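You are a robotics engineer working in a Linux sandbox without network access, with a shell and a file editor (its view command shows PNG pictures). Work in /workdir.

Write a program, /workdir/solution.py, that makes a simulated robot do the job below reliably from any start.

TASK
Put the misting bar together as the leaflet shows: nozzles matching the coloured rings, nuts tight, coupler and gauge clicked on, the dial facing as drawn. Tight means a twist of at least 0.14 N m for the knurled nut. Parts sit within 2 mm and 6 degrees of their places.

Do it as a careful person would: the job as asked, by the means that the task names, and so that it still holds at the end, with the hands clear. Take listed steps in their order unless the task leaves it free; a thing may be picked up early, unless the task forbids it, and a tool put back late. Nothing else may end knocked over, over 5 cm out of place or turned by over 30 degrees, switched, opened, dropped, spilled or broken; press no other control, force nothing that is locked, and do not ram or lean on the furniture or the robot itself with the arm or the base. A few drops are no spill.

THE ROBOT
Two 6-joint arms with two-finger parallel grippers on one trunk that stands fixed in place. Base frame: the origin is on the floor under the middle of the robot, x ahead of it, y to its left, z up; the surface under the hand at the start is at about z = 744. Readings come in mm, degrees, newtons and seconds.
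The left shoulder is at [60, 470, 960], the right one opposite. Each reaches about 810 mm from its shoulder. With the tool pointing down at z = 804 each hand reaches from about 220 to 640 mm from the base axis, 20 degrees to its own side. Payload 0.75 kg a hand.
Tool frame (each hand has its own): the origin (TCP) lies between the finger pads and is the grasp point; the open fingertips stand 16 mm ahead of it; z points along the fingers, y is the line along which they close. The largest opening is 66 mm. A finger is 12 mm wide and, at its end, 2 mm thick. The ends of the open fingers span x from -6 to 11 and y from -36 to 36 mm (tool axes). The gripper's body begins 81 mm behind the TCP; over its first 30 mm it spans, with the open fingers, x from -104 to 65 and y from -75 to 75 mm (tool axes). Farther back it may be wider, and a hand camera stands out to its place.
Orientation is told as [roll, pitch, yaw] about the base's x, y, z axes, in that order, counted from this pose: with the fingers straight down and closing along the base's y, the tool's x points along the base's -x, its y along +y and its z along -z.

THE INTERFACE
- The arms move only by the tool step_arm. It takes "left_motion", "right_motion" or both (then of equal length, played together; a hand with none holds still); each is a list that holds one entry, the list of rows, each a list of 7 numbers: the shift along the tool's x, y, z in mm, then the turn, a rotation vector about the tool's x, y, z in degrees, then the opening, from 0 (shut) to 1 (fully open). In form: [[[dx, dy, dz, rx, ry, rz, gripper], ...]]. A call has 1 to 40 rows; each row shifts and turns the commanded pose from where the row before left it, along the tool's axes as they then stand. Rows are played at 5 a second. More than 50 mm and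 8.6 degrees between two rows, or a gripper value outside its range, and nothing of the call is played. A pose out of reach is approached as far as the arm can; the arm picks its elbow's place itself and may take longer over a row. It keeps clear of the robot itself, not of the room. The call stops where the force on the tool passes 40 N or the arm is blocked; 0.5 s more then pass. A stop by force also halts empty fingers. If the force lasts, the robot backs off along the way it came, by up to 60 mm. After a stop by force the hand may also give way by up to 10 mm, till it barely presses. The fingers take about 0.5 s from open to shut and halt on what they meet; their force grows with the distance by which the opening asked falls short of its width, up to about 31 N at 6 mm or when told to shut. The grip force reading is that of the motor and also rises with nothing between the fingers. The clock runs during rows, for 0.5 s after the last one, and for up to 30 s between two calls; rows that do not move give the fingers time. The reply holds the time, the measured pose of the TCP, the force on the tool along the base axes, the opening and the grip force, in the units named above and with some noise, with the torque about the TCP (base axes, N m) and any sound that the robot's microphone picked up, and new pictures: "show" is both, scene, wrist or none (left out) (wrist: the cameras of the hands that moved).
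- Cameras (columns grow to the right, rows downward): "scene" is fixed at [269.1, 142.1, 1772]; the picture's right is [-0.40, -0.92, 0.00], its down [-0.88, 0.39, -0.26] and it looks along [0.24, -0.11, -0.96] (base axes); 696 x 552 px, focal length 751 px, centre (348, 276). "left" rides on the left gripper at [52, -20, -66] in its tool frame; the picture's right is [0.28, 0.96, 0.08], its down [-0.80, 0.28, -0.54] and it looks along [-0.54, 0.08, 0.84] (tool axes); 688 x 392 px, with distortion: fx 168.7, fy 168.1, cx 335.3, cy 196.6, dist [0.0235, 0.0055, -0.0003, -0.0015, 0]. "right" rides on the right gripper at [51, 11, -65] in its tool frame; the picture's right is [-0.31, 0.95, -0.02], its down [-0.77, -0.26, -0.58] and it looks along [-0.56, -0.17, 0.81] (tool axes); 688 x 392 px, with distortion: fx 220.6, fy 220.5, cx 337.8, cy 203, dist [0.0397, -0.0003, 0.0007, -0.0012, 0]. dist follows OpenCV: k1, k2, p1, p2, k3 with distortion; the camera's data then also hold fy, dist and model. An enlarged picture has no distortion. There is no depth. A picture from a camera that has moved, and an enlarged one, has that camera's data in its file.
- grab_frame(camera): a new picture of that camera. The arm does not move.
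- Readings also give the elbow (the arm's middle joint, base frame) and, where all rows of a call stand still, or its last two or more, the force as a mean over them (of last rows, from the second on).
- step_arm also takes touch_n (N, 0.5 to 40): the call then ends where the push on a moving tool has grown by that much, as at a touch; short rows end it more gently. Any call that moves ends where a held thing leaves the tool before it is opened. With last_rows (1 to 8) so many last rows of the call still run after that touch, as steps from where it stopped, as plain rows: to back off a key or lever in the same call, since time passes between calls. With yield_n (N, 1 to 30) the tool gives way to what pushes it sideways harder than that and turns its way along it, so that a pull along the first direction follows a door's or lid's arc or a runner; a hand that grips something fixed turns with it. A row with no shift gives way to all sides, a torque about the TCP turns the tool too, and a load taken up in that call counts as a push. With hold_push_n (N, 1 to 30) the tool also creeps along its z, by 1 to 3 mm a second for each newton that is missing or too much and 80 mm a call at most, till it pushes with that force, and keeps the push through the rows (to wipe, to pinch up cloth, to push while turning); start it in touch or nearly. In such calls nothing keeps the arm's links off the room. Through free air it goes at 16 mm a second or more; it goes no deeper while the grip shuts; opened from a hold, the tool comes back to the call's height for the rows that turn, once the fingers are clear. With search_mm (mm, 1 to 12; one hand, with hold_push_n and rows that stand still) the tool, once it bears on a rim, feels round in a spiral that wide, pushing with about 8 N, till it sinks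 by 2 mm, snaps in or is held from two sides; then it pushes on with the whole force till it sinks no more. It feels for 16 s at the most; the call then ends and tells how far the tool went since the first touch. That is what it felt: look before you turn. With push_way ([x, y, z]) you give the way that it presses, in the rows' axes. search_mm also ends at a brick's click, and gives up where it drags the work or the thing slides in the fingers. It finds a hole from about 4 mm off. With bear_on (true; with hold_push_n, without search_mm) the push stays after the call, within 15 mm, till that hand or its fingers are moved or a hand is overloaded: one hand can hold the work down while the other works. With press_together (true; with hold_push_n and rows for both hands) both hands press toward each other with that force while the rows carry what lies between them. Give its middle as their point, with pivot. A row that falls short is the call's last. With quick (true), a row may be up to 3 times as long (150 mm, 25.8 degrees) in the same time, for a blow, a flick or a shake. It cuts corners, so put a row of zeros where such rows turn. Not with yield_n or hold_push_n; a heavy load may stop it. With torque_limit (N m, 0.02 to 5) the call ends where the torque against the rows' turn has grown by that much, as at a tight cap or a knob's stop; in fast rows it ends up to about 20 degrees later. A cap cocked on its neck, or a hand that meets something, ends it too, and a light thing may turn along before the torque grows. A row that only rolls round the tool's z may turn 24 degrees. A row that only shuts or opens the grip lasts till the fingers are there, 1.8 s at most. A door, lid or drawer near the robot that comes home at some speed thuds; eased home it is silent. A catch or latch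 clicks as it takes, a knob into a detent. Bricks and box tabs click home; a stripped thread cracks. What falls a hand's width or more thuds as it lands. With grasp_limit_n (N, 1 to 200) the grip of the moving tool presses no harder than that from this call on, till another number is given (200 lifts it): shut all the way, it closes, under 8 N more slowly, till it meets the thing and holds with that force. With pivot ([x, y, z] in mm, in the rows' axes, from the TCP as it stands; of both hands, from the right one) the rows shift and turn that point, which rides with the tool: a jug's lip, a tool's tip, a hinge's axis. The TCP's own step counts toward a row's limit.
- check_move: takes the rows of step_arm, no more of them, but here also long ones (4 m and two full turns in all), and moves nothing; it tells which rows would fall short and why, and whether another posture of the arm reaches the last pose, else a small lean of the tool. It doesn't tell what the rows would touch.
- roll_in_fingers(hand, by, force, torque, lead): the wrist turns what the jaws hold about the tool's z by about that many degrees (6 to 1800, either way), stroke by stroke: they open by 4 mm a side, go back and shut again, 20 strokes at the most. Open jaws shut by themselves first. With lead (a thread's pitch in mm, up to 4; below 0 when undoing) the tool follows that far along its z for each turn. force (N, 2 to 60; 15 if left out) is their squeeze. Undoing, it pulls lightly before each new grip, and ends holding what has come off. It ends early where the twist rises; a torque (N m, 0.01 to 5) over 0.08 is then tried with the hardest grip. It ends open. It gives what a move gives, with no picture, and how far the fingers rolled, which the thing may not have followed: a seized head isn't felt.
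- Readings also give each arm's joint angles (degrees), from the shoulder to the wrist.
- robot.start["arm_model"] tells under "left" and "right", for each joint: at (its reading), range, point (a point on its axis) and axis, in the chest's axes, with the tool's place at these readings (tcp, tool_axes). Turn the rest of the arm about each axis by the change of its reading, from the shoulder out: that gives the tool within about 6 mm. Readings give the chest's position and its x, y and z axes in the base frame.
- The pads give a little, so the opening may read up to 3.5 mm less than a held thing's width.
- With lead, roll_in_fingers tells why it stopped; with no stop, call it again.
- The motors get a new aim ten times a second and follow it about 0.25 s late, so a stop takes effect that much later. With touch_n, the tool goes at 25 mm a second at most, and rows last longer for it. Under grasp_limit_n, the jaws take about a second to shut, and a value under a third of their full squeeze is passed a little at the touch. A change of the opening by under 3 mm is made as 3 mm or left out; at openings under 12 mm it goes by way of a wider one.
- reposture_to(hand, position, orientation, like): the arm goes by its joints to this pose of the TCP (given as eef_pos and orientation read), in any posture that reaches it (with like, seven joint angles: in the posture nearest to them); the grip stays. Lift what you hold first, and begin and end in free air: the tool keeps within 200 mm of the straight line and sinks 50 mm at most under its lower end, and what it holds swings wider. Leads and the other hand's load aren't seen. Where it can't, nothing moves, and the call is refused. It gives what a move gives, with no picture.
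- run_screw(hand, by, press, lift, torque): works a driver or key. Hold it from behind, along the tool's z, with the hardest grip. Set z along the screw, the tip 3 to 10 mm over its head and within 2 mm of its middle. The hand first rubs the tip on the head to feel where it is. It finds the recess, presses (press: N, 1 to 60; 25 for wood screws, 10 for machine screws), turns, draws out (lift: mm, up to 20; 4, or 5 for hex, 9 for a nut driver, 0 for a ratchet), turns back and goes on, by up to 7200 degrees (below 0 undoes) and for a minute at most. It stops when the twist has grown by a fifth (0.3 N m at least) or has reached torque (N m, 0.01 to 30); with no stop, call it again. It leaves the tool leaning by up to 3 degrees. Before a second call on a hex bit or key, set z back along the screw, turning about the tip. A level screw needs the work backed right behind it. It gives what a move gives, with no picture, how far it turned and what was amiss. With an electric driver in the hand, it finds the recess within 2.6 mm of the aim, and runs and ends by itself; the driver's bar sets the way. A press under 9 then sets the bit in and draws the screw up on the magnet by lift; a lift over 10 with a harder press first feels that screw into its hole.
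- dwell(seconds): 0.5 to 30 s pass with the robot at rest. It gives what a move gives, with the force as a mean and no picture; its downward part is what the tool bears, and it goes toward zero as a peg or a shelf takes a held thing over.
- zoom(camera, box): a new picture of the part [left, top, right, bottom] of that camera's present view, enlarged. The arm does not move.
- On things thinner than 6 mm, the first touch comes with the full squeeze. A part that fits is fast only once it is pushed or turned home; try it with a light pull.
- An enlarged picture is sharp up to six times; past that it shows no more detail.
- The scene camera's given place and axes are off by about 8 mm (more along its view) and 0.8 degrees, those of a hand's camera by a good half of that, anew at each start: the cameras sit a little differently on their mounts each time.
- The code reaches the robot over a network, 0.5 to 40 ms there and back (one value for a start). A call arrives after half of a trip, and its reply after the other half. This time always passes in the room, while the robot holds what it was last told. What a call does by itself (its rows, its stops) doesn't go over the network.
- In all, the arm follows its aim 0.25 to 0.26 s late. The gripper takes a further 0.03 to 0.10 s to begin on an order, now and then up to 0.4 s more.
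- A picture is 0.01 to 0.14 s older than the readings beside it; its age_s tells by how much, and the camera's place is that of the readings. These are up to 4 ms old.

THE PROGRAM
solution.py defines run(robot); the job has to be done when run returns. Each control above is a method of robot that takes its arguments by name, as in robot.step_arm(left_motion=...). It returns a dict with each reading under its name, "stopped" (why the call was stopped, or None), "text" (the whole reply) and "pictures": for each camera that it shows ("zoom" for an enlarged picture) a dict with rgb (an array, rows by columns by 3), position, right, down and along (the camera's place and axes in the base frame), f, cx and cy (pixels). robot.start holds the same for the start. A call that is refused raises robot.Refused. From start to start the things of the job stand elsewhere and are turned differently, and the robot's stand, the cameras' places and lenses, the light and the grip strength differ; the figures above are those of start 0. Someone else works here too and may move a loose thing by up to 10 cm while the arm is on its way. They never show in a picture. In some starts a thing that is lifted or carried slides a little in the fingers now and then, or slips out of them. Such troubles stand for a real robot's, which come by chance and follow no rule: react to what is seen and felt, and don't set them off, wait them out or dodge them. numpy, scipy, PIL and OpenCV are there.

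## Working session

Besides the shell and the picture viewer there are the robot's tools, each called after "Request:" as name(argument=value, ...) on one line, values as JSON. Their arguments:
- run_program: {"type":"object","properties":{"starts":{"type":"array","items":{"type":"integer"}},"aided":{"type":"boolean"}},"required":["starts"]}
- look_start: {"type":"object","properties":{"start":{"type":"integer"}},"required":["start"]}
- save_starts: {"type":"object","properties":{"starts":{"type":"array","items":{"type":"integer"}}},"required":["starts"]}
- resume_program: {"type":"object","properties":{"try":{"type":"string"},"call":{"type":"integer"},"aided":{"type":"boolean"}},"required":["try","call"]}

Start 0 reads:
time_s: 0.0
left_eef_pos: [336.8, 108.6, 975.2]
left_orientation: [0.6, 0.4, -0.1]
left_wrist_force: [0.1, 0.2, -0.3]
left_torque: [0.0, 0.0, -0.01]
left_gripper_width: 66.0
left_grip_force: 0.0
left_joint angles: [52.5, 20.6, 0.0, 78.0, 0.0, 82.1, 52.4]
left_elbow: [157.9, 342.0, 1220.1]
right_eef_pos: [355.3, -219.7, 1036.6]
right_orientation: [-0.4, 0.6, 0.2]
right_wrist_force: [0.1, -0.5, 0.4]
right_torque: [0.03, -0.01, -0.01]
right_gripper_width: 66.0
right_grip_force: 0.0
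right_joint angles: [40.2, 5.9, 0.0, 87.2, 0.1, 87.6, 40.0]
right_elbow: [129.0, -412.1, 1252.1]
chest position: [-0.0, -0.1, 959.9]
chest axes: [[1.0, 0.0002, 0.0], [-0.0002, 1.0, 0.0], [0.0, 0.0, 1.0]]
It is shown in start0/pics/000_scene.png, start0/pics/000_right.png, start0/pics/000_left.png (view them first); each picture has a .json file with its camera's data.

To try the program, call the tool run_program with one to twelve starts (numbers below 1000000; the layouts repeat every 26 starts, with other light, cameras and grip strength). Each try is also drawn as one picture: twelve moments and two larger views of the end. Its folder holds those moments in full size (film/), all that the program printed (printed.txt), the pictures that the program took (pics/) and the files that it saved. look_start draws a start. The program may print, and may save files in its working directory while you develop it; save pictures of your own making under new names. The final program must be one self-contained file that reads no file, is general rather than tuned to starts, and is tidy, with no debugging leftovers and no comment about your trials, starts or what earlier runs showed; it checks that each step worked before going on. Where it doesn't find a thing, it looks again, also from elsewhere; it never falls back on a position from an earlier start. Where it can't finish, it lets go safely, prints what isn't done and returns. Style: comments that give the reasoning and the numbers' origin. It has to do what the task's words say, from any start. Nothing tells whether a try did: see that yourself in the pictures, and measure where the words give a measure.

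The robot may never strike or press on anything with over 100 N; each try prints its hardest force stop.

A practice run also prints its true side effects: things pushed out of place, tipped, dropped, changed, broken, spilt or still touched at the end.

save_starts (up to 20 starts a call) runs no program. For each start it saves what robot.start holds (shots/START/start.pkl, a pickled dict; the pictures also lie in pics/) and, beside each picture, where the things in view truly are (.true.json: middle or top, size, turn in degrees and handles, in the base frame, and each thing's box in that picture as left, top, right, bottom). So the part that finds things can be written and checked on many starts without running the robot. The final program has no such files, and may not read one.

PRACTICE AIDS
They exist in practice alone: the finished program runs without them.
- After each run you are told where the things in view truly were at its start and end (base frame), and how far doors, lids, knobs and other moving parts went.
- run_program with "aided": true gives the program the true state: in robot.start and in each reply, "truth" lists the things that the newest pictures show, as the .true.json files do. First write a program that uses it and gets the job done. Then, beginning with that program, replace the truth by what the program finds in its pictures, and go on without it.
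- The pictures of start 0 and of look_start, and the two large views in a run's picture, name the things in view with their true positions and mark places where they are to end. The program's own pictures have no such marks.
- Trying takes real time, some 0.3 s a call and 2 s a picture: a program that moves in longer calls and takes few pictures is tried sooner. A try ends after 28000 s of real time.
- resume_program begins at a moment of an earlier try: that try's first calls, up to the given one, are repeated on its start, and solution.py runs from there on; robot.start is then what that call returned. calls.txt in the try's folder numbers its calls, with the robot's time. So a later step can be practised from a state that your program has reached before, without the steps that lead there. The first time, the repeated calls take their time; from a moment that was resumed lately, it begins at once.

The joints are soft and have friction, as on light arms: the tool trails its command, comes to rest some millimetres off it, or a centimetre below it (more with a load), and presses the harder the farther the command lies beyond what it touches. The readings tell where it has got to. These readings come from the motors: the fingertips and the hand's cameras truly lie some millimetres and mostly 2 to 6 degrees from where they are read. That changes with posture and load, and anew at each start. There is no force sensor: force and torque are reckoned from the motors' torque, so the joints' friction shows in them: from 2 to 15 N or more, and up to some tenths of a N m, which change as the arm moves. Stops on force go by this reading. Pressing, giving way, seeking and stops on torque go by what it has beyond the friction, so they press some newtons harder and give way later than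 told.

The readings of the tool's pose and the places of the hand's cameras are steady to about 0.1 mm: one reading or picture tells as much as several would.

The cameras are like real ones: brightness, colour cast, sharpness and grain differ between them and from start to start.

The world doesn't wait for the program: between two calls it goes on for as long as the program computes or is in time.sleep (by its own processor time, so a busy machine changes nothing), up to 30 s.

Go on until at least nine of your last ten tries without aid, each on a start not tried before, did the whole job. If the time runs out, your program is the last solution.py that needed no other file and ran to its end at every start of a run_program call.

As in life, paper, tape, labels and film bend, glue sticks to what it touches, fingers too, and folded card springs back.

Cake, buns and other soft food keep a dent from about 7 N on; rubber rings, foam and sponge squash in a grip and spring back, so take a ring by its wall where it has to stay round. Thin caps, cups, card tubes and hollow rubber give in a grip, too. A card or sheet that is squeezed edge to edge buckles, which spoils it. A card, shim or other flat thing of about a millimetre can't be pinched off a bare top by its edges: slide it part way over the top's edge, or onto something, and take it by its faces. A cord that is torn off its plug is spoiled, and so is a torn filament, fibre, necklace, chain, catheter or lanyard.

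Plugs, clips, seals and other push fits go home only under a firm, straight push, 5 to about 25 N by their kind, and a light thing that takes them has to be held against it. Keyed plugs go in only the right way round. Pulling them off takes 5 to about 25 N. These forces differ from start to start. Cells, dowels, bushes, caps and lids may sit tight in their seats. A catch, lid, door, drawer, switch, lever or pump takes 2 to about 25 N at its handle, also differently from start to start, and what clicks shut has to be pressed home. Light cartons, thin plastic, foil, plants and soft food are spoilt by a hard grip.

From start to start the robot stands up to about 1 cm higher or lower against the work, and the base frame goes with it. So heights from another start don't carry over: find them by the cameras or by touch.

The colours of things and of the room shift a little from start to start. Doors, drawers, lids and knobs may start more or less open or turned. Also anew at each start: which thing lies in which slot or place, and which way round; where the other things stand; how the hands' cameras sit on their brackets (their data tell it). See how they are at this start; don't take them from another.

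```bash
cd /workdir; ls -laR . | head -50; for f in start0/pics/*.json; do echo $f; cat $f; echo; done; nproc; free -g; python3 -V
```

```text
.:
total 16
drwxr-xr-x  4 agent agent 4096 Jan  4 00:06 .
drwxr-xr-x 22 root  root  4096 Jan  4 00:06 ..
drwxr-xr-x  2 agent agent 4096 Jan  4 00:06 pics
drwxr-xr-x  3 agent agent 4096 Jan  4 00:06 start0

./pics:
total 8
drwxr-xr-x 2 agent agent 4096 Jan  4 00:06 .
drwxr-xr-x 4 agent agent 4096 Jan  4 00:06 ..

./start0:
total 12
drwxr-xr-x 3 agent agent 4096 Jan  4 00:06 .
drwxr-xr-x 4 agent agent 4096 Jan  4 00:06 ..
drwxr-xr-x 2 agent agent 4096 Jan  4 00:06 pics

./start0/pics:
total 1176
drwxr-xr-x 2 agent agent   4096 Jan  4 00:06 .
drwxr-xr-x 3 agent agent   4096 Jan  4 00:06 ..
-rw-r--r-- 1 agent agent    274 Jan  1  1970 000_left.json
-rw-r--r-- 1 agent agent 347562 Jan  1  1970 000_left.png
-rw-r--r-- 1 agent agent    276 Jan  1  1970 000_right.json
-rw-r--r-- 1 agent agent 320122 Jan  1  1970 000_right.png
-rw-r--r-- 1 agent agent    196 Jan  1  1970 000_scene.json
-rw-r--r-- 1 agent agent 508666 Jan  1  1970 000_scene.png
start0/pics/000_left.json
{"position": [286.3, 87.9, 1041.6], "right": [-0.2746, 0.959, -0.0704], "down": [0.8005, 0.2685, 0.5358], "along": [0.5328, 0.0907, -0.8414], "f": 168.7, "cx": 335.3, "cy": 196.6, "fy": 168.1, "dist": [0.0235, 0.0055, -0.0003, -0.0015, 0], "model": "radial", "age_s": 0.044}
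start0/pics/000_right.json
{"position": [305.2, -208.2, 1101.7], "right": [0.3096, 0.9508, 0.0073], "down": [0.7773, -0.2576, 0.5739], "along": [0.5477, -0.172, -0.8188], "f": 220.6, "cx": 337.8, "cy": 203.0, "fy": 220.5, "dist": [0.0397, -0.0003, 0.0007, -0.0012, 0], "model": "radial", "age_s": 0.053}
start0/pics/000_scene.json
{"position": [269.1, 142.1, 1772.0], "right": [-0.4027, -0.9153, 0.0], "down": [-0.8831, 0.3885, -0.263], "along": [0.2407, -0.1059, -0.9648], "f": 751.3, "cx": 348.0, "cy": 276.0, "age_s": 0.052}
2
               total        used        free      shared  buff/cache   available
Mem:               3           0           3           0           0           3
Swap:              0           0           0
Python 3.13.15
```

View /workdir/start0/pics/000_scene.png

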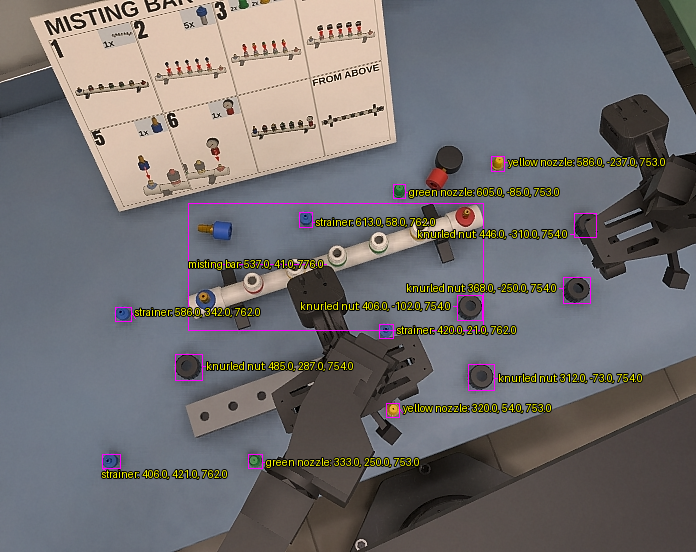

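View /workdir/start0/pics/000_right.png

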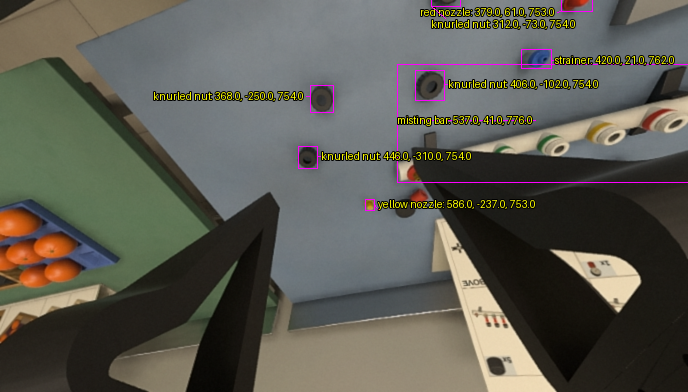

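View /workdir/start0/pics/000_left.png

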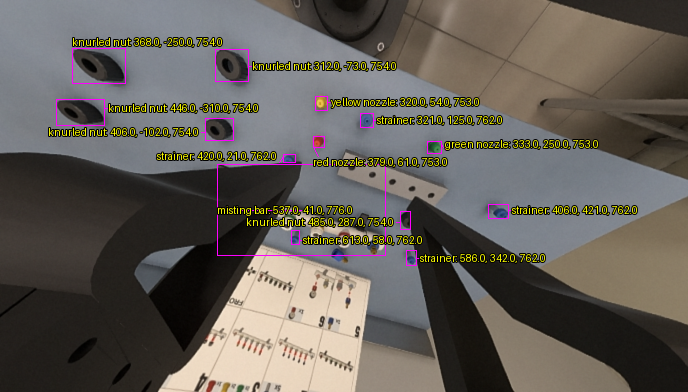

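Request:
save_starts(starts=[0,1,2,3,4,5,6,7,8,9,10,11,12])

```text
shots/0: start.pkl, pics/000_scene.true.json, pics/000_right.true.json, pics/000_left.true.json
shots/1: start.pkl, pics/000_scene.true.json, pics/000_right.true.json, pics/000_left.true.json
shots/2: start.pkl, pics/000_scene.true.json, pics/000_right.true.json, pics/000_left.true.json
shots/3: start.pkl, pics/000_scene.true.json, pics/000_right.true.json, pics/000_left.true.json
shots/4: start.pkl, pics/000_scene.true.json, pics/000_right.true.json, pics/000_left.true.json
shots/5: start.pkl, pics/000_scene.true.json, pics/000_right.true.json, pics/000_left.true.json
shots/6: start.pkl, pics/000_scene.true.json, pics/000_right.true.json, pics/000_left.true.json
shots/7: start.pkl, pics/000_scene.true.json, pics/000_right.true.json, pics/000_left.true.json
shots/8: start.pkl, pics/000_scene.true.json, pics/000_right.true.json, pics/000_left.true.json
shots/9: start.pkl, pics/000_scene.true.json, pics/000_right.true.json, pics/000_left.true.json
shots/10: start.pkl, pics/000_scene.true.json, pics/000_right.true.json, pics/000_left.true.json
shots/11: start.pkl, pics/000_scene.true.json, pics/000_right.true.json, pics/000_left.true.json
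shots/12: start.pkl, pics/000_scene.true.json, pics/000_right.true.json, pics/000_left.true.json
```

```bash
cd /workdir; ls -R . | head -60
```

```text
.:
pics
shots
start0

./pics:

./shots:
0
1
10
11
12
2
3
4
5
6
7
8
9

./shots/0:
pics
start.pkl

./shots/0/pics:
000_left.json
000_left.png
000_left.true.json
000_right.json
000_right.png
000_right.true.json
000_scene.json
000_scene.png
000_scene.true.json

./shots/1:
pics
start.pkl

./shots/1/pics:
000_left.json
000_left.png
000_left.true.json
000_right.json
000_right.png
000_right.true.json
000_scene.json
000_scene.png
000_scene.true.json

./shots/10:
pics
start.pkl

./shots/10/pics:
000_left.json
000_left.png
000_left.true.json
```

```bash
cd /workdir; cat shots/0/pics/000_scene.true.json; echo; python3 -c "
import pickle
d=pickle.load(open('shots/0/start.pkl','rb'))
for k,v in d.items():
    if k=='pictures':
        for c,p in v.items(): print(c,{a:(b if a!='rgb' else b.shape) for a,b in p.items()})
    else: print(k,':',v)
"; pip list 2>/dev/null
```

```text
{"time_s": 0.0, "things": [{"name": "misting bar", "centre": [537.0, 41.0, 776.0], "size": [424.0, 90.0, 64.0], "yaw": -95.0, "tilt": 0, "foot_top_z": [744.0, 808.0], "box": [188, 203, 483, 330]}, {"name": "strainer", "centre": [406.0, 421.0, 762.0], "size": [18.0, 18.0, 37.0], "yaw": -83.0, "tilt": 0, "foot_top_z": [744.0, 781.0], "box": [102, 454, 120, 468]}, {"name": "red nozzle", "centre": [379.0, 61.0, 753.0], "size": [18.0, 18.0, 19.0], "yaw": 150.0, "tilt": 0, "foot_top_z": [744.0, 763.0]}, {"name": "strainer", "centre": [586.0, 342.0, 762.0], "size": [18.0, 18.0, 37.0], "yaw": 46.0, "tilt": 0, "foot_top_z": [744.0, 781.0], "box": [115, 307, 131, 321]}, {"name": "yellow nozzle", "centre": [586.0, -237.0, 753.0], "size": [18.0, 18.0, 19.0], "yaw": -91.0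, "tilt": 0, "foot_top_z": [744.0, 763.0], "box": [491, 156, 504, 171]}, {"name": "strainer", "centre": [613.0, 58.0, 762.0], "size": [18.0, 18.0, 37.0], "yaw": 168.0, "tilt": 0, "foot_top_z": [744.0, 781.0], "box": [299, 212, 312, 227]}, {"name": "green nozzle", "centre": [333.0, 250.0, 753.0], "size": [18.0, 18.0, 19.0], "yaw": 146.0, "tilt": 0, "foot_top_z": [744.0, 763.0], "box": [248, 454, 262, 468]}, {"name": "strainer", "centre": [321.0, 125.0, 762.0], "size": [18.0, 18.0, 37.0], "yaw": -40.0, "tilt": 0, "foot_top_z": [744.0, 781.0]}, {"name": "green nozzle", "centre": [605.0, -85.0, 753.0], "size": [18.0, 18.0, 19.0], "yaw": -84.0, "tilt": 0, "foot_top_z": [744.0, 763.0], "box": [393, 184, 405, 198]}, {"name": "strainer", "centre": [420.0, 21.0, 762.0], "size": [18.0, 18.0, 37.0], "yaw": 142.0, "tilt": 0, "foot_top_z": [744.0, 781.0], "box": [379, 324, 393, 338]}, {"name": "yellow nozzle", "centre": [320.0, 54.0, 753.0], "size": [18.0, 18.0, 19.0], "yaw": -11.0, "tilt": 0, "foot_top_z": [744.0, 763.0], "box": [386, 403, 399, 417]}, {"name": "knurled nut", "centre": [312.0, -73.0, 754.0], "size": [32.0, 32.0, 22.0], "yaw": 142.0, "tilt": 0, "foot_top_z": [744.0, 765.0], "box": [468, 364, 494, 390]}, {"name": "knurled nut", "centre": [406.0, -102.0, 754.0], "size": [32.0, 32.0, 22.0], "yaw": 23.0, "tilt": 0, "foot_top_z": [744.0, 765.0], "box": [457, 295, 482, 320]}, {"name": "knurled nut", "centre": [446.0, -310.0, 754.0], "size": [32.0, 32.0, 22.0], "yaw": -175.0, "tilt": 0, "foot_top_z": [744.0, 765.0], "box": [574, 213, 596, 237]}, {"name": "knurled nut", "centre": [368.0, -250.0, 754.0], "size": [32.0, 32.0, 22.0], "yaw": -49.0, "tilt": 0, "foot_top_z": [744.0, 765.0], "box": [563, 277, 590, 303]}, {"name": "knurled nut", "centre": [485.0, 287.0, 754.0], "size":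 [32.0, 32.0, 22.0], "yaw": 136.0, "tilt": 0, "foot_top_z": [744.0, 765.0], "box": [175, 354, 202, 380]}]}
stopped : None
text : time_s: 0.0
left_eef_pos: [336.8, 108.6, 975.2]
left_orientation: [0.6, 0.4, -0.1]
left_wrist_force: [0.1, 0.2, -0.3]
left_torque: [0.0, 0.0, -0.01]
left_gripper_width: 66.0
left_grip_force: 0.0
left_joint angles: [52.5, 20.6, 0.0, 78.0, 0.0, 82.1, 52.4]
left_elbow: [157.9, 342.0, 1220.1]
right_eef_pos: [355.3, -219.7, 1036.6]
right_orientation: [-0.4, 0.6, 0.2]
right_wrist_force: [0.1, -0.5, 0.4]
right_torque: [0.03, -0.01, -0.01]
right_gripper_width: 66.0
right_grip_force: 0.0
right_joint angles: [40.2, 5.9, 0.0, 87.2, 0.1, 87.6, 40.0]
right_elbow: [129.0, -412.1, 1252.1]
chest position: [-0.0, -0.1, 959.9]
chest axes: [[1.0, 0.0002, 0.0], [-0.0002, 1.0, 0.0], [0.0, 0.0, 1.0]]
time_s : 0.0
left_eef_pos : [336.8, 108.6, 975.2]
left_orientation : [0.6, 0.4, -0.1]
left_wrist_force : [0.1, 0.2, -0.3]
left_torque : [0.0, 0.0, -0.01]
left_gripper_width : 66.0
left_grip_force : 0.0
left_joint angles : [52.5, 20.6, 0.0, 78.0, 0.0, 82.1, 52.4]
left_elbow : [157.9, 342.0, 1220.1]
right_eef_pos : [355.3, -219.7, 1036.6]
right_orientation : [-0.4, 0.6, 0.2]
right_wrist_force : [0.1, -0.5, 0.4]
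right_torque : [0.03, -0.01, -0.01]
right_gripper_width : 66.0
right_grip_force : 0.0
right_joint angles : [40.2, 5.9, 0.0, 87.2, 0.1, 87.6, 40.0]
right_elbow : [129.0, -412.1, 1252.1]
chest position : [-0.0, -0.1, 959.9]
chest axes : [[1.0, 0.0002, 0.0], [-0.0002, 1.0, 0.0], [0.0, 0.0, 1.0]]
scene {'position': array([ 269.1,  142.1, 1772. ]), 'right': array([-0.4027, -0.9153,  0.    ]), 'down': array([-0.8831,  0.3885, -0.263 ]), 'along': array([ 0.2407, -0.1059, -0.9648]), 'f': 751.3, 'cx': 348.0, 'cy': 276.0, 'age_s': 0.052, 'rgb': (552, 696, 3)}
right {'position': array([ 305.2, -208.2, 1101.7]), 'right': array([0.3096, 0.9508, 0.0073]), 'down': array([ 0.7773, -0.2576,  0.5739]), 'along': array([ 0.5477, -0.172 , -0.8188]), 'f': 220.6, 'cx': 337.8, 'cy': 203.0, 'fy': 220.5, 'dist': array([ 0.0397, -0.0003,  0.0007, -0.0012,  0.    ]), 'model': 'radial', 'age_s': 0.053, 'rgb': (392, 688, 3)}
left {'position': array([ 286.3,   87.9, 1041.6]), 'right': array([-0.2746,  0.959 , -0.0704]), 'down': array([0.8005, 0.2685, 0.5358]), 'along': array([ 0.5328,  0.0907, -0.8414]), 'f': 168.7, 'cx': 335.3, 'cy': 196.6, 'fy': 168.1, 'dist': array([ 0.0235,  0.0055, -0.0003, -0.0015,  0.    ]), 'model': 'radial', 'age_s': 0.044, 'rgb': (392, 688, 3)}
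arm_model : {'left': {'at': [52.55, 20.6, 0.0, 78.03, 0.03, 82.14, 52.41], 'range': [[-175.0, 175.0], [-104.0, 70.0], [0.0, 0.0], [2.0, 178.0], [-175.0, 175.0], [-105.0, 126.0], [-175.0, 175.0]], 'point': [[60.0, 470.0, -48.0], [60.0, 470.0, 0.0], [60.0, 470.0, 0.0], [158.1, 342.0, 259.9], [278.3, 185.0, 229.9], [338.4, 106.5, 214.9], [337.5, 107.6, 110.2]], 'axis': [[0.0, 0.0, -1.0], [0.7939, 0.6081, 0.0], [0.0, 0.0, 0.0], [0.7939, 0.6081, 0.0], [-0.6012, 0.7849, 0.15], [0.7938, 0.6081, -0.0005], [0.0085, -0.0103, 0.9999]], 'slides': [False, False, False, False, False, False, False], 'tcp': [336.8, 108.5, 15.2], 'tool_axes': [[-1.0, 0.0015, 0.0077], [0.0016, 0.9999, 0.0103], [-0.0077, 0.0103, -0.9999]]}, 'right': {'at': [40.2, 5.87, 0.0, 87.22, 0.11, 87.61, 40.0], 'range': [[-175.0, 175.0], [-104.0, 70.0], [0.0, 0.0], [2.0, 178.0], [-175.0, 175.0], [-105.0, 126.0], [-175.0, 175.0]], 'point': [[60.0, -470.0, -48.1], [60.0, -470.0, 0.0], [60.0, -470.0, 0.0], [128.7, -412.0, 292.3], [281.2, -283.1, 281.6], [357.5, -218.6, 276.2], [356.4, -219.3, 171.4]], 'axis': [[0.0, 0.0, 1.0], [-0.6454, 0.7638, 0.0], [0.0, 0.0, 0.0], [-0.6454, 0.7638, 0.0], [0.7627, 0.6445, -0.0539], [-0.6453, 0.7639, 0.0019], [-0.0106, -0.0064, -0.9999]], 'slides': [False, False, False, False, False, False, False], 'tcp': [355.5, -219.9, 76.4], 'tool_axes': [[-0.9999, -0.0025, 0.0098], [-0.0025, 1.0, -0.0063], [-0.0098, -0.0064, -0.9999]]}}
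```

Request:
save_starts(starts=[13,14,15,16,17,18,19,20,21,22,23,24,25])

```text
shots/13: start.pkl, pics/000_scene.true.json, pics/000_right.true.json, pics/000_left.true.json
shots/14: start.pkl, pics/000_scene.true.json, pics/000_right.true.json, pics/000_left.true.json
shots/15: start.pkl, pics/000_scene.true.json, pics/000_right.true.json, pics/000_left.true.json
shots/16: start.pkl, pics/000_scene.true.json, pics/000_right.true.json, pics/000_left.true.json
shots/17: start.pkl, pics/000_scene.true.json, pics/000_right.true.json, pics/000_left.true.json
shots/18: start.pkl, pics/000_scene.true.json, pics/000_right.true.json, pics/000_left.true.json
shots/19: start.pkl, pics/000_scene.true.json, pics/000_right.true.json, pics/000_left.true.json
shots/20: start.pkl, pics/000_scene.true.json, pics/000_right.true.json, pics/000_left.true.json
shots/21: start.pkl, pics/000_scene.true.json, pics/000_right.true.json, pics/000_left.true.json
shots/22: start.pkl, pics/000_scene.true.json, pics/000_right.true.json, pics/000_left.true.json
shots/23: start.pkl, pics/000_scene.true.json, pics/000_right.true.json, pics/000_left.true.json
shots/24: start.pkl, pics/000_scene.true.json, pics/000_right.true.json, pics/000_left.true.json
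shots/25: start.pkl, pics/000_scene.true.json, pics/000_right.true.json, pics/000_left.true.json
```

```bash
cd /workdir; mkdir -p tools v; cat > tools/mont.py <<'E'
import sys,cv2,numpy as np
def mont(files,out,cols=3,scale=1.0,label=True):
    ims=[]
    for f in files:
        im=cv2.imread(f) if isinstance(f,str) else f
        if scale!=1: im=cv2.resize(im,None,fx=scale,fy=scale,interpolation=cv2.INTER_AREA if scale<1 else cv2.INTER_CUBIC)
        if label and isinstance(f,str):
            t=f.replace('pics/','')[-34:]
            cv2.putText(im,t,(4,14),0,0.45,(0,0,0),3);cv2.putText(im,t,(4,14),0,0.45,(0,255,255),1)
        ims.append(im)
    h=max(i.shape[0] for i in ims);w=max(i.shape[1] for i in ims)
    rows=(len(ims)+cols-1)//cols
    M=np.zeros((rows*h,cols*w,3),np.uint8)
    for k,i in enumerate(ims):
        M[k//cols*h:k//cols*h+i.shape[0],k%cols*w:k%cols*w+i.shape[1]]=i
    cv2.imwrite(out,M)
if __name__=='__main__':
    mont(sys.argv[4:],sys.argv[1],int(sys.argv[2]),float(sys.argv[3]))
E
python3 tools/mont.py v/a.png 3 0.9 shots/{1,2,3,4,5,6}/pics/000_scene.png
python3 - <<'E'
import json,pickle,numpy as np,cv2,scipy
print(cv2.__version__,np.__version__,scipy.__version__)
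for s in range(26):
    T={}
    for c in ('scene','left','right'):
        for t in json.load(open(f'shots/{s}/pics/000_{c}.true.json'))['things']:
            T[(t['name'],tuple(t['centre']))]=t
    d=pickle.load(open(f'shots/{s}/start.pkl','rb'))
    from collections import Counter
    bar=[t for t in T.values() if t['name']=='misting bar'][0]
    P=np.array([t['centre'] for t in T.values()])
    print(s,bar['centre'],bar['size'],bar['yaw'],bar['foot_top_z'],dict(Counter(k[0].replace(' nozzle','').replace('knurled ','') for k in T)),P.min(0)[:2],P.max(0)[:2],d['pictures']['scene']['position'])
E
which gcc g++ cc; python3 -c "import torch" ; python3 -c "import mujoco"; python3 -c "import matplotlib"; python3 -c "import sklearn"; python3 -c "import numba"
```

```text
4.12.0 2.3.5 1.16.1
0 [537.0, 41.0, 776.0] [424.0, 90.0, 64.0] -95.0 [744.0, 808.0] {'misting bar': 1, 'strainer': 5, 'red': 1, 'yellow': 2, 'green': 2, 'nut': 5} [ 312. -310.] [613. 421.] [ 269.1  142.1 1772. ]
1 [521.0, 30.0, 779.0] [424.0, 90.0, 64.0] -91.0 [747.0, 811.0] {'misting bar': 1, 'strainer': 5, 'red': 1, 'yellow': 2, 'green': 2, 'nut': 5} [ 297. -332.] [629. 346.] [  65.8  -70.9 2128.8]
2 [557.0, -164.0, 779.0] [424.0, 90.0, 64.0] -86.0 [747.0, 811.0] {'misting bar': 1, 'strainer': 5, 'red': 1, 'yellow': 2, 'green': 2, 'nut': 5} [ 321. -532.] [722.  21.] [ -32.9 -833.3 1385.7]
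3 [488.0, 32.0, 773.0] [424.0, 90.0, 64.0] -101.0 [741.0, 805.0] {'misting bar': 1, 'strainer': 5, 'red': 1, 'yellow': 2, 'green': 2, 'nut': 5} [ 268. -377.] [610. 403.] [ 119.2 -857.6 1105.3]
4 [530.0, -32.0, 767.0] [424.0, 90.0, 64.0] -91.0 [735.0, 799.0] {'misting bar': 1, 'strainer': 5, 'red': 1, 'yellow': 2, 'green': 2, 'nut': 5} [ 289. -440.] [621. 241.] [ 274.1  588.6 1384.8]
5 [461.0, -73.0, 776.0] [424.0, 90.0, 64.0] -76.0 [744.0, 808.0] {'misting bar': 1, 'strainer': 5, 'red': 1, 'yellow': 2, 'green': 2, 'nut': 5} [ 259. -442.] [621. 318.] [ -52.2 -118.4 1811. ]
6 [496.0, -49.0, 769.0] [424.0, 90.0, 64.0] -108.0 [737.0, 801.0] {'misting bar': 1, 'strainer': 5, 'red': 1, 'yellow': 2, 'green': 2, 'nut': 5} [ 271. -427.] [678. 275.] [ 183.1  -29.3 1844.3]
7 [490.0, 49.0, 781.0] [424.0, 90.0, 64.0] -90.0 [749.0, 813.0] {'misting bar': 1, 'strainer': 5, 'red': 1, 'yellow': 2, 'green': 2, 'nut': 5} [ 262. -255.] [694. 366.] [  79.8   33.7 2120.7]
8 [533.0, -6.0, 768.0] [424.0, 90.0, 64.0] -96.0 [736.0, 800.0] {'misting bar': 1, 'strainer': 5, 'red': 1, 'yellow': 2, 'green': 2, 'nut': 5} [ 314. -353.] [658. 320.] [ 279.6  -21.6 1789. ]
9 [528.0, 48.0, 781.0] [424.0, 90.0, 64.0] -94.0 [749.0, 813.0] {'misting bar': 1, 'strainer': 5, 'red': 1, 'yellow': 2, 'green': 2, 'nut': 5} [ 256. -297.] [630. 204.] [ 196.1 -629.7 1459.6]
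10 [501.0, 208.0, 770.0] [424.0, 90.0, 64.0] -97.0 [738.0, 802.0] {'misting bar': 1, 'strainer': 5, 'red': 1, 'yellow': 2, 'green': 2, 'nut': 5} [ 278. -177.] [619. 518.] [ 200.5  295.9 1792.5]
11 [514.0, -76.0, 768.0] [424.0, 90.0, 64.0] -102.0 [736.0, 800.0] {'misting bar': 1, 'strainer': 5, 'red': 1, 'yellow': 2, 'green': 2, 'nut': 5} [ 297. -548.] [651. 229.] [ 204.3   22.2 1856. ]
12 [544.0, 101.0, 776.0] [424.0, 90.0, 64.0] -83.0 [744.0, 808.0] {'misting bar': 1, 'strainer': 5, 'red': 1, 'yellow': 2, 'green': 2, 'nut': 5} [ 306. -343.] [703. 442.] [ 124.6  187.5 1765.2]
13 [526.0, -26.0, 770.0] [424.0, 90.0, 64.0] -100.0 [738.0, 802.0] {'misting bar': 1, 'strainer': 5, 'red': 1, 'yellow': 2, 'green': 2, 'nut': 4, 'hose coupler': 1} [ 286. -404.] [626. 324.] [ 204.7  666.5 1441.6]
14 [479.0, -33.0, 764.0] [424.0, 90.0, 64.0] -72.0 [732.0, 796.0] {'misting bar': 1, 'strainer': 5, 'red': 1, 'yellow': 2, 'green': 2, 'nut': 5} [ 242. -363.] [610. 342.] [ 231.4 -220.5 1750.1]
15 [585.0, 147.0, 776.0] [424.0, 90.0, 64.0] 94.0 [744.0, 808.0] {'misting bar': 1, 'strainer': 5, 'red': 1, 'yellow': 2, 'green': 2, 'nut': 5} [ 294. -232.] [585. 428.] [ 328.5  775.  1464.3]
16 [471.0, 51.0, 762.0] [424.0, 90.0, 64.0] -89.0 [730.0, 794.0] {'misting bar': 1, 'strainer': 5, 'red': 1, 'yellow': 2, 'green': 2, 'nut': 5} [ 256. -353.] [611. 327.] [ 186.   151.  1791.1]
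17 [518.0, 97.0, 776.0] [424.0, 90.0, 64.0] -92.0 [744.0, 808.0] {'misting bar': 1, 'strainer': 5, 'red': 1, 'yellow': 2, 'green': 2, 'nut': 5} [ 262. -328.] [598. 345.] [  63.3   56.  2135.5]
18 [526.0, 38.0, 781.0] [424.0, 90.0, 64.0] -94.0 [749.0, 813.0] {'misting bar': 1, 'strainer': 5, 'red': 1, 'yellow': 2, 'green': 2, 'nut': 5} [ 265. -329.] [605. 370.] [ 135.4   60.3 1810. ]
19 [544.0, 29.0, 763.0] [424.0, 90.0, 64.0] -101.0 [731.0, 795.0] {'misting bar': 1, 'strainer': 5, 'red': 1, 'yellow': 2, 'green': 2, 'nut': 5} [ 287. -299.] [639. 278.] [ 161.4    7.9 1822.7]
20 [522.0, -7.0, 779.0] [424.0, 90.0, 64.0] -82.0 [747.0, 811.0] {'misting bar': 1, 'strainer': 5, 'red': 1, 'yellow': 2, 'green': 2, 'nut': 5} [ 245. -402.] [662. 298.] [ 196.  -227.2 1824.7]
21 [533.0, 31.0, 778.0] [424.0, 90.0, 64.0] -90.0 [746.0, 810.0] {'misting bar': 1, 'strainer': 5, 'red': 1, 'yellow': 2, 'green': 2, 'nut': 5} [ 329. -406.] [614. 326.] [  54.5 -220.8 2127.4]
22 [486.0, 125.0, 770.0] [424.0, 90.0, 64.0] -88.0 [738.0, 802.0] {'misting bar': 1, 'strainer': 5, 'red': 1, 'yellow': 2, 'green': 2, 'nut': 5} [ 240. -299.] [652. 282.] [  68.7   17.6 1850.1]
23 [547.0, 345.0, 780.0] [424.0, 90.0, 64.0] -89.0 [748.0, 812.0] {'misting bar': 1, 'strainer': 5, 'red': 1, 'yellow': 2, 'green': 2, 'nut': 5} [297.  19.] [703. 634.] [  77.5  313.6 2181. ]
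24 [576.0, 168.0, 766.0] [424.0, 90.0, 64.0] 91.0 [734.0, 798.0] {'misting bar': 1, 'strainer': 5, 'red': 1, 'yellow': 2, 'green': 2, 'nut': 5} [ 311. -308.] [576. 450.] [ 291.8 -242.8 1730.8]
25 [477.0, 91.0, 765.0] [424.0, 90.0, 64.0] -95.0 [733.0, 797.0] {'misting bar': 1, 'strainer': 5, 'red': 1, 'yellow': 2, 'green': 2, 'nut': 5} [ 247. -354.] [568. 362.] [-178.9   62.8 2085. ]which: no gcc in (/usr/local/sbin:/usr/local/bin:/usr/sbin:/usr/bin:/sbin:/bin)
which: no g++ in (/usr/local/sbin:/usr/local/bin:/usr/sbin:/usr/bin:/sbin:/bin)
which: no cc in (/usr/local/sbin:/usr/local/bin:/usr/sbin:/usr/bin:/sbin:/bin)
Traceback (most recent call last):
  File "<string>", line 1, in <module>
    import torch
ModuleNotFoundError: No module named 'torch'
Traceback (most recent call last):
  File "<string>", line 1, in <module>
    import matplotlib
ModuleNotFoundError: No module named 'matplotlib'
Traceback (most recent call last):
  File "<string>", line 1, in <module>
    import sklearn
ModuleNotFoundError: No module named 'sklearn'
Traceback (most recent call last):
  File "<string>", line 1, in <module>
    import numba
ModuleNotFoundError: No module named 'numba'
```

View /workdir/v/a.png

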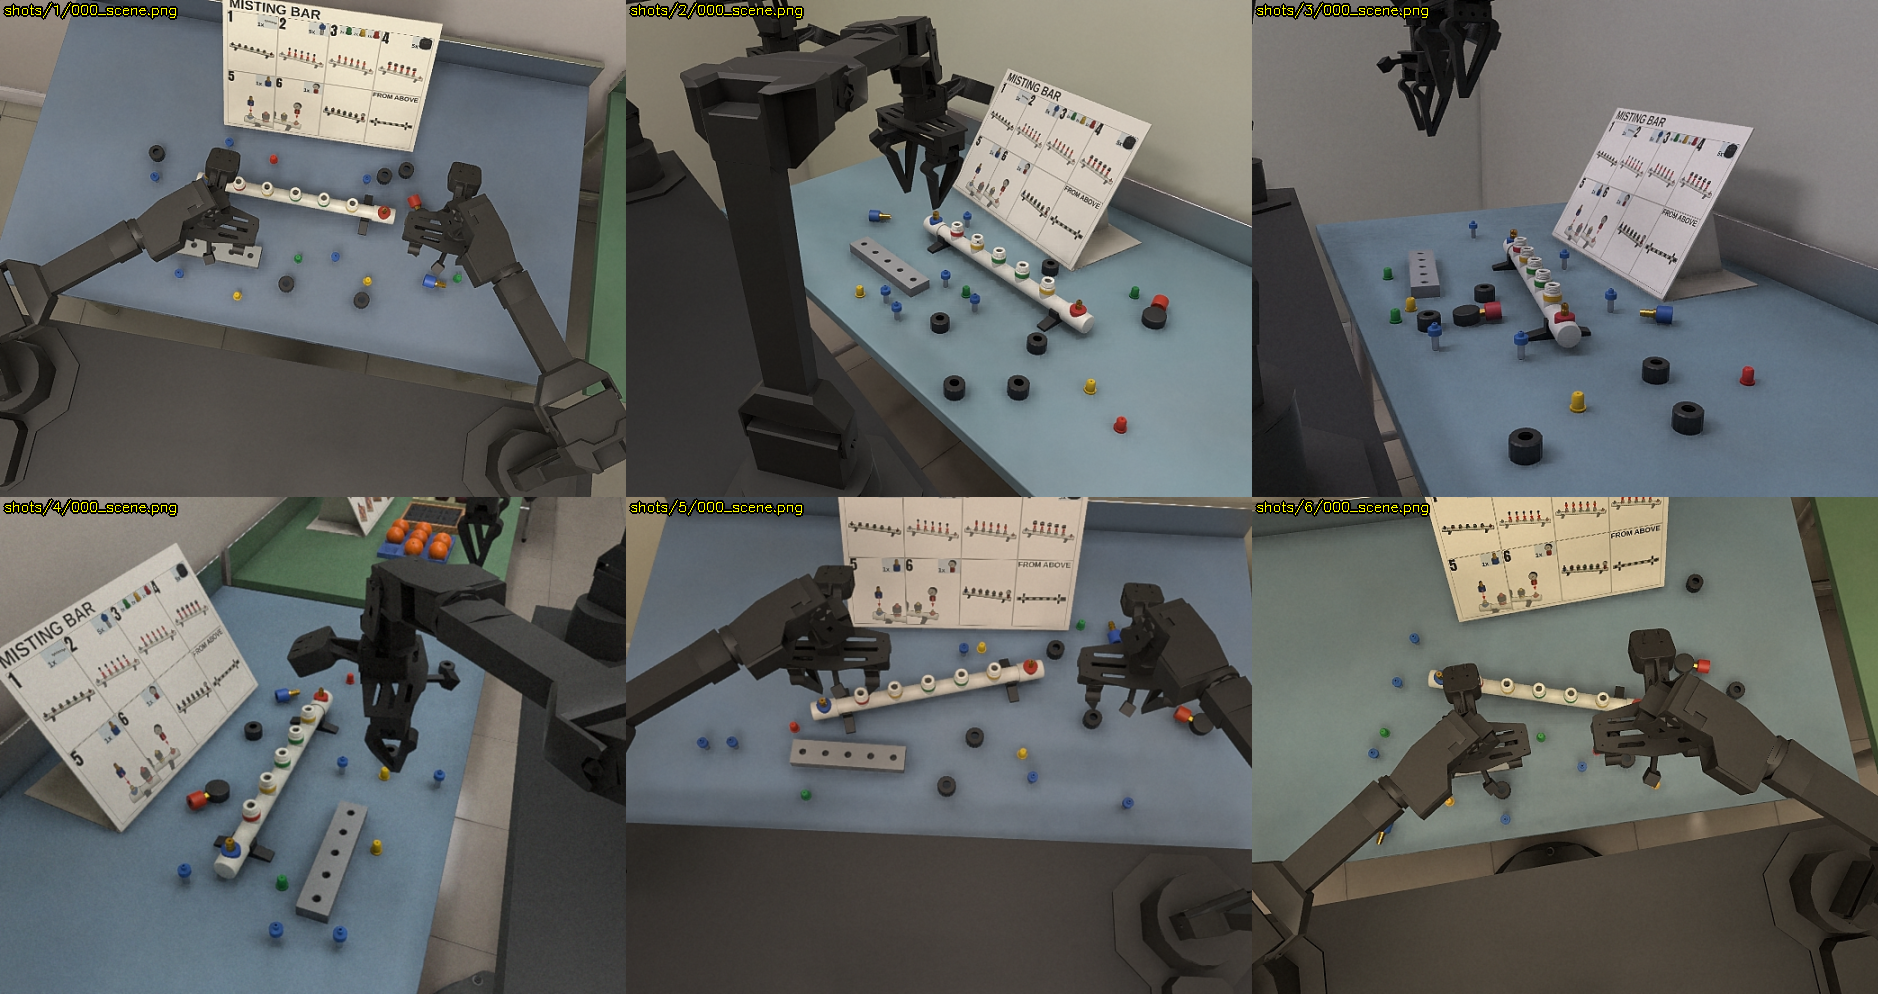

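```bash
cd /workdir; python3 tools/mont.py v/a.png 4 0.7 shots/{7,8,9,10,11,12,13,14,15,16,17,18}/pics/000_scene.png; python3 tools/mont.py v/b.png 4 0.7 shots/{19,20,21,22,23,24,25}/pics/000_scene.png
cat > solution.py <<'E'
import cv2
def run(robot):
    print(robot.start.keys())
    print(robot.start.get('truth'))
    print([a for a in dir(robot) if not a.startswith('_')])
    boxes=[[240,0,500,180],[245,5,365,85],[360,10,490,100],[245,70,365,155],[355,80,480,170],[240,185,450,270]]
    for b in boxes:
        r=robot.zoom(camera='scene',box=b)
        p=r['pictures']['zoom']
        print(r['text'],{k:(v if k!='rgb' else v.shape) for k,v in p.items()})
E
```

```text
(no output)
```

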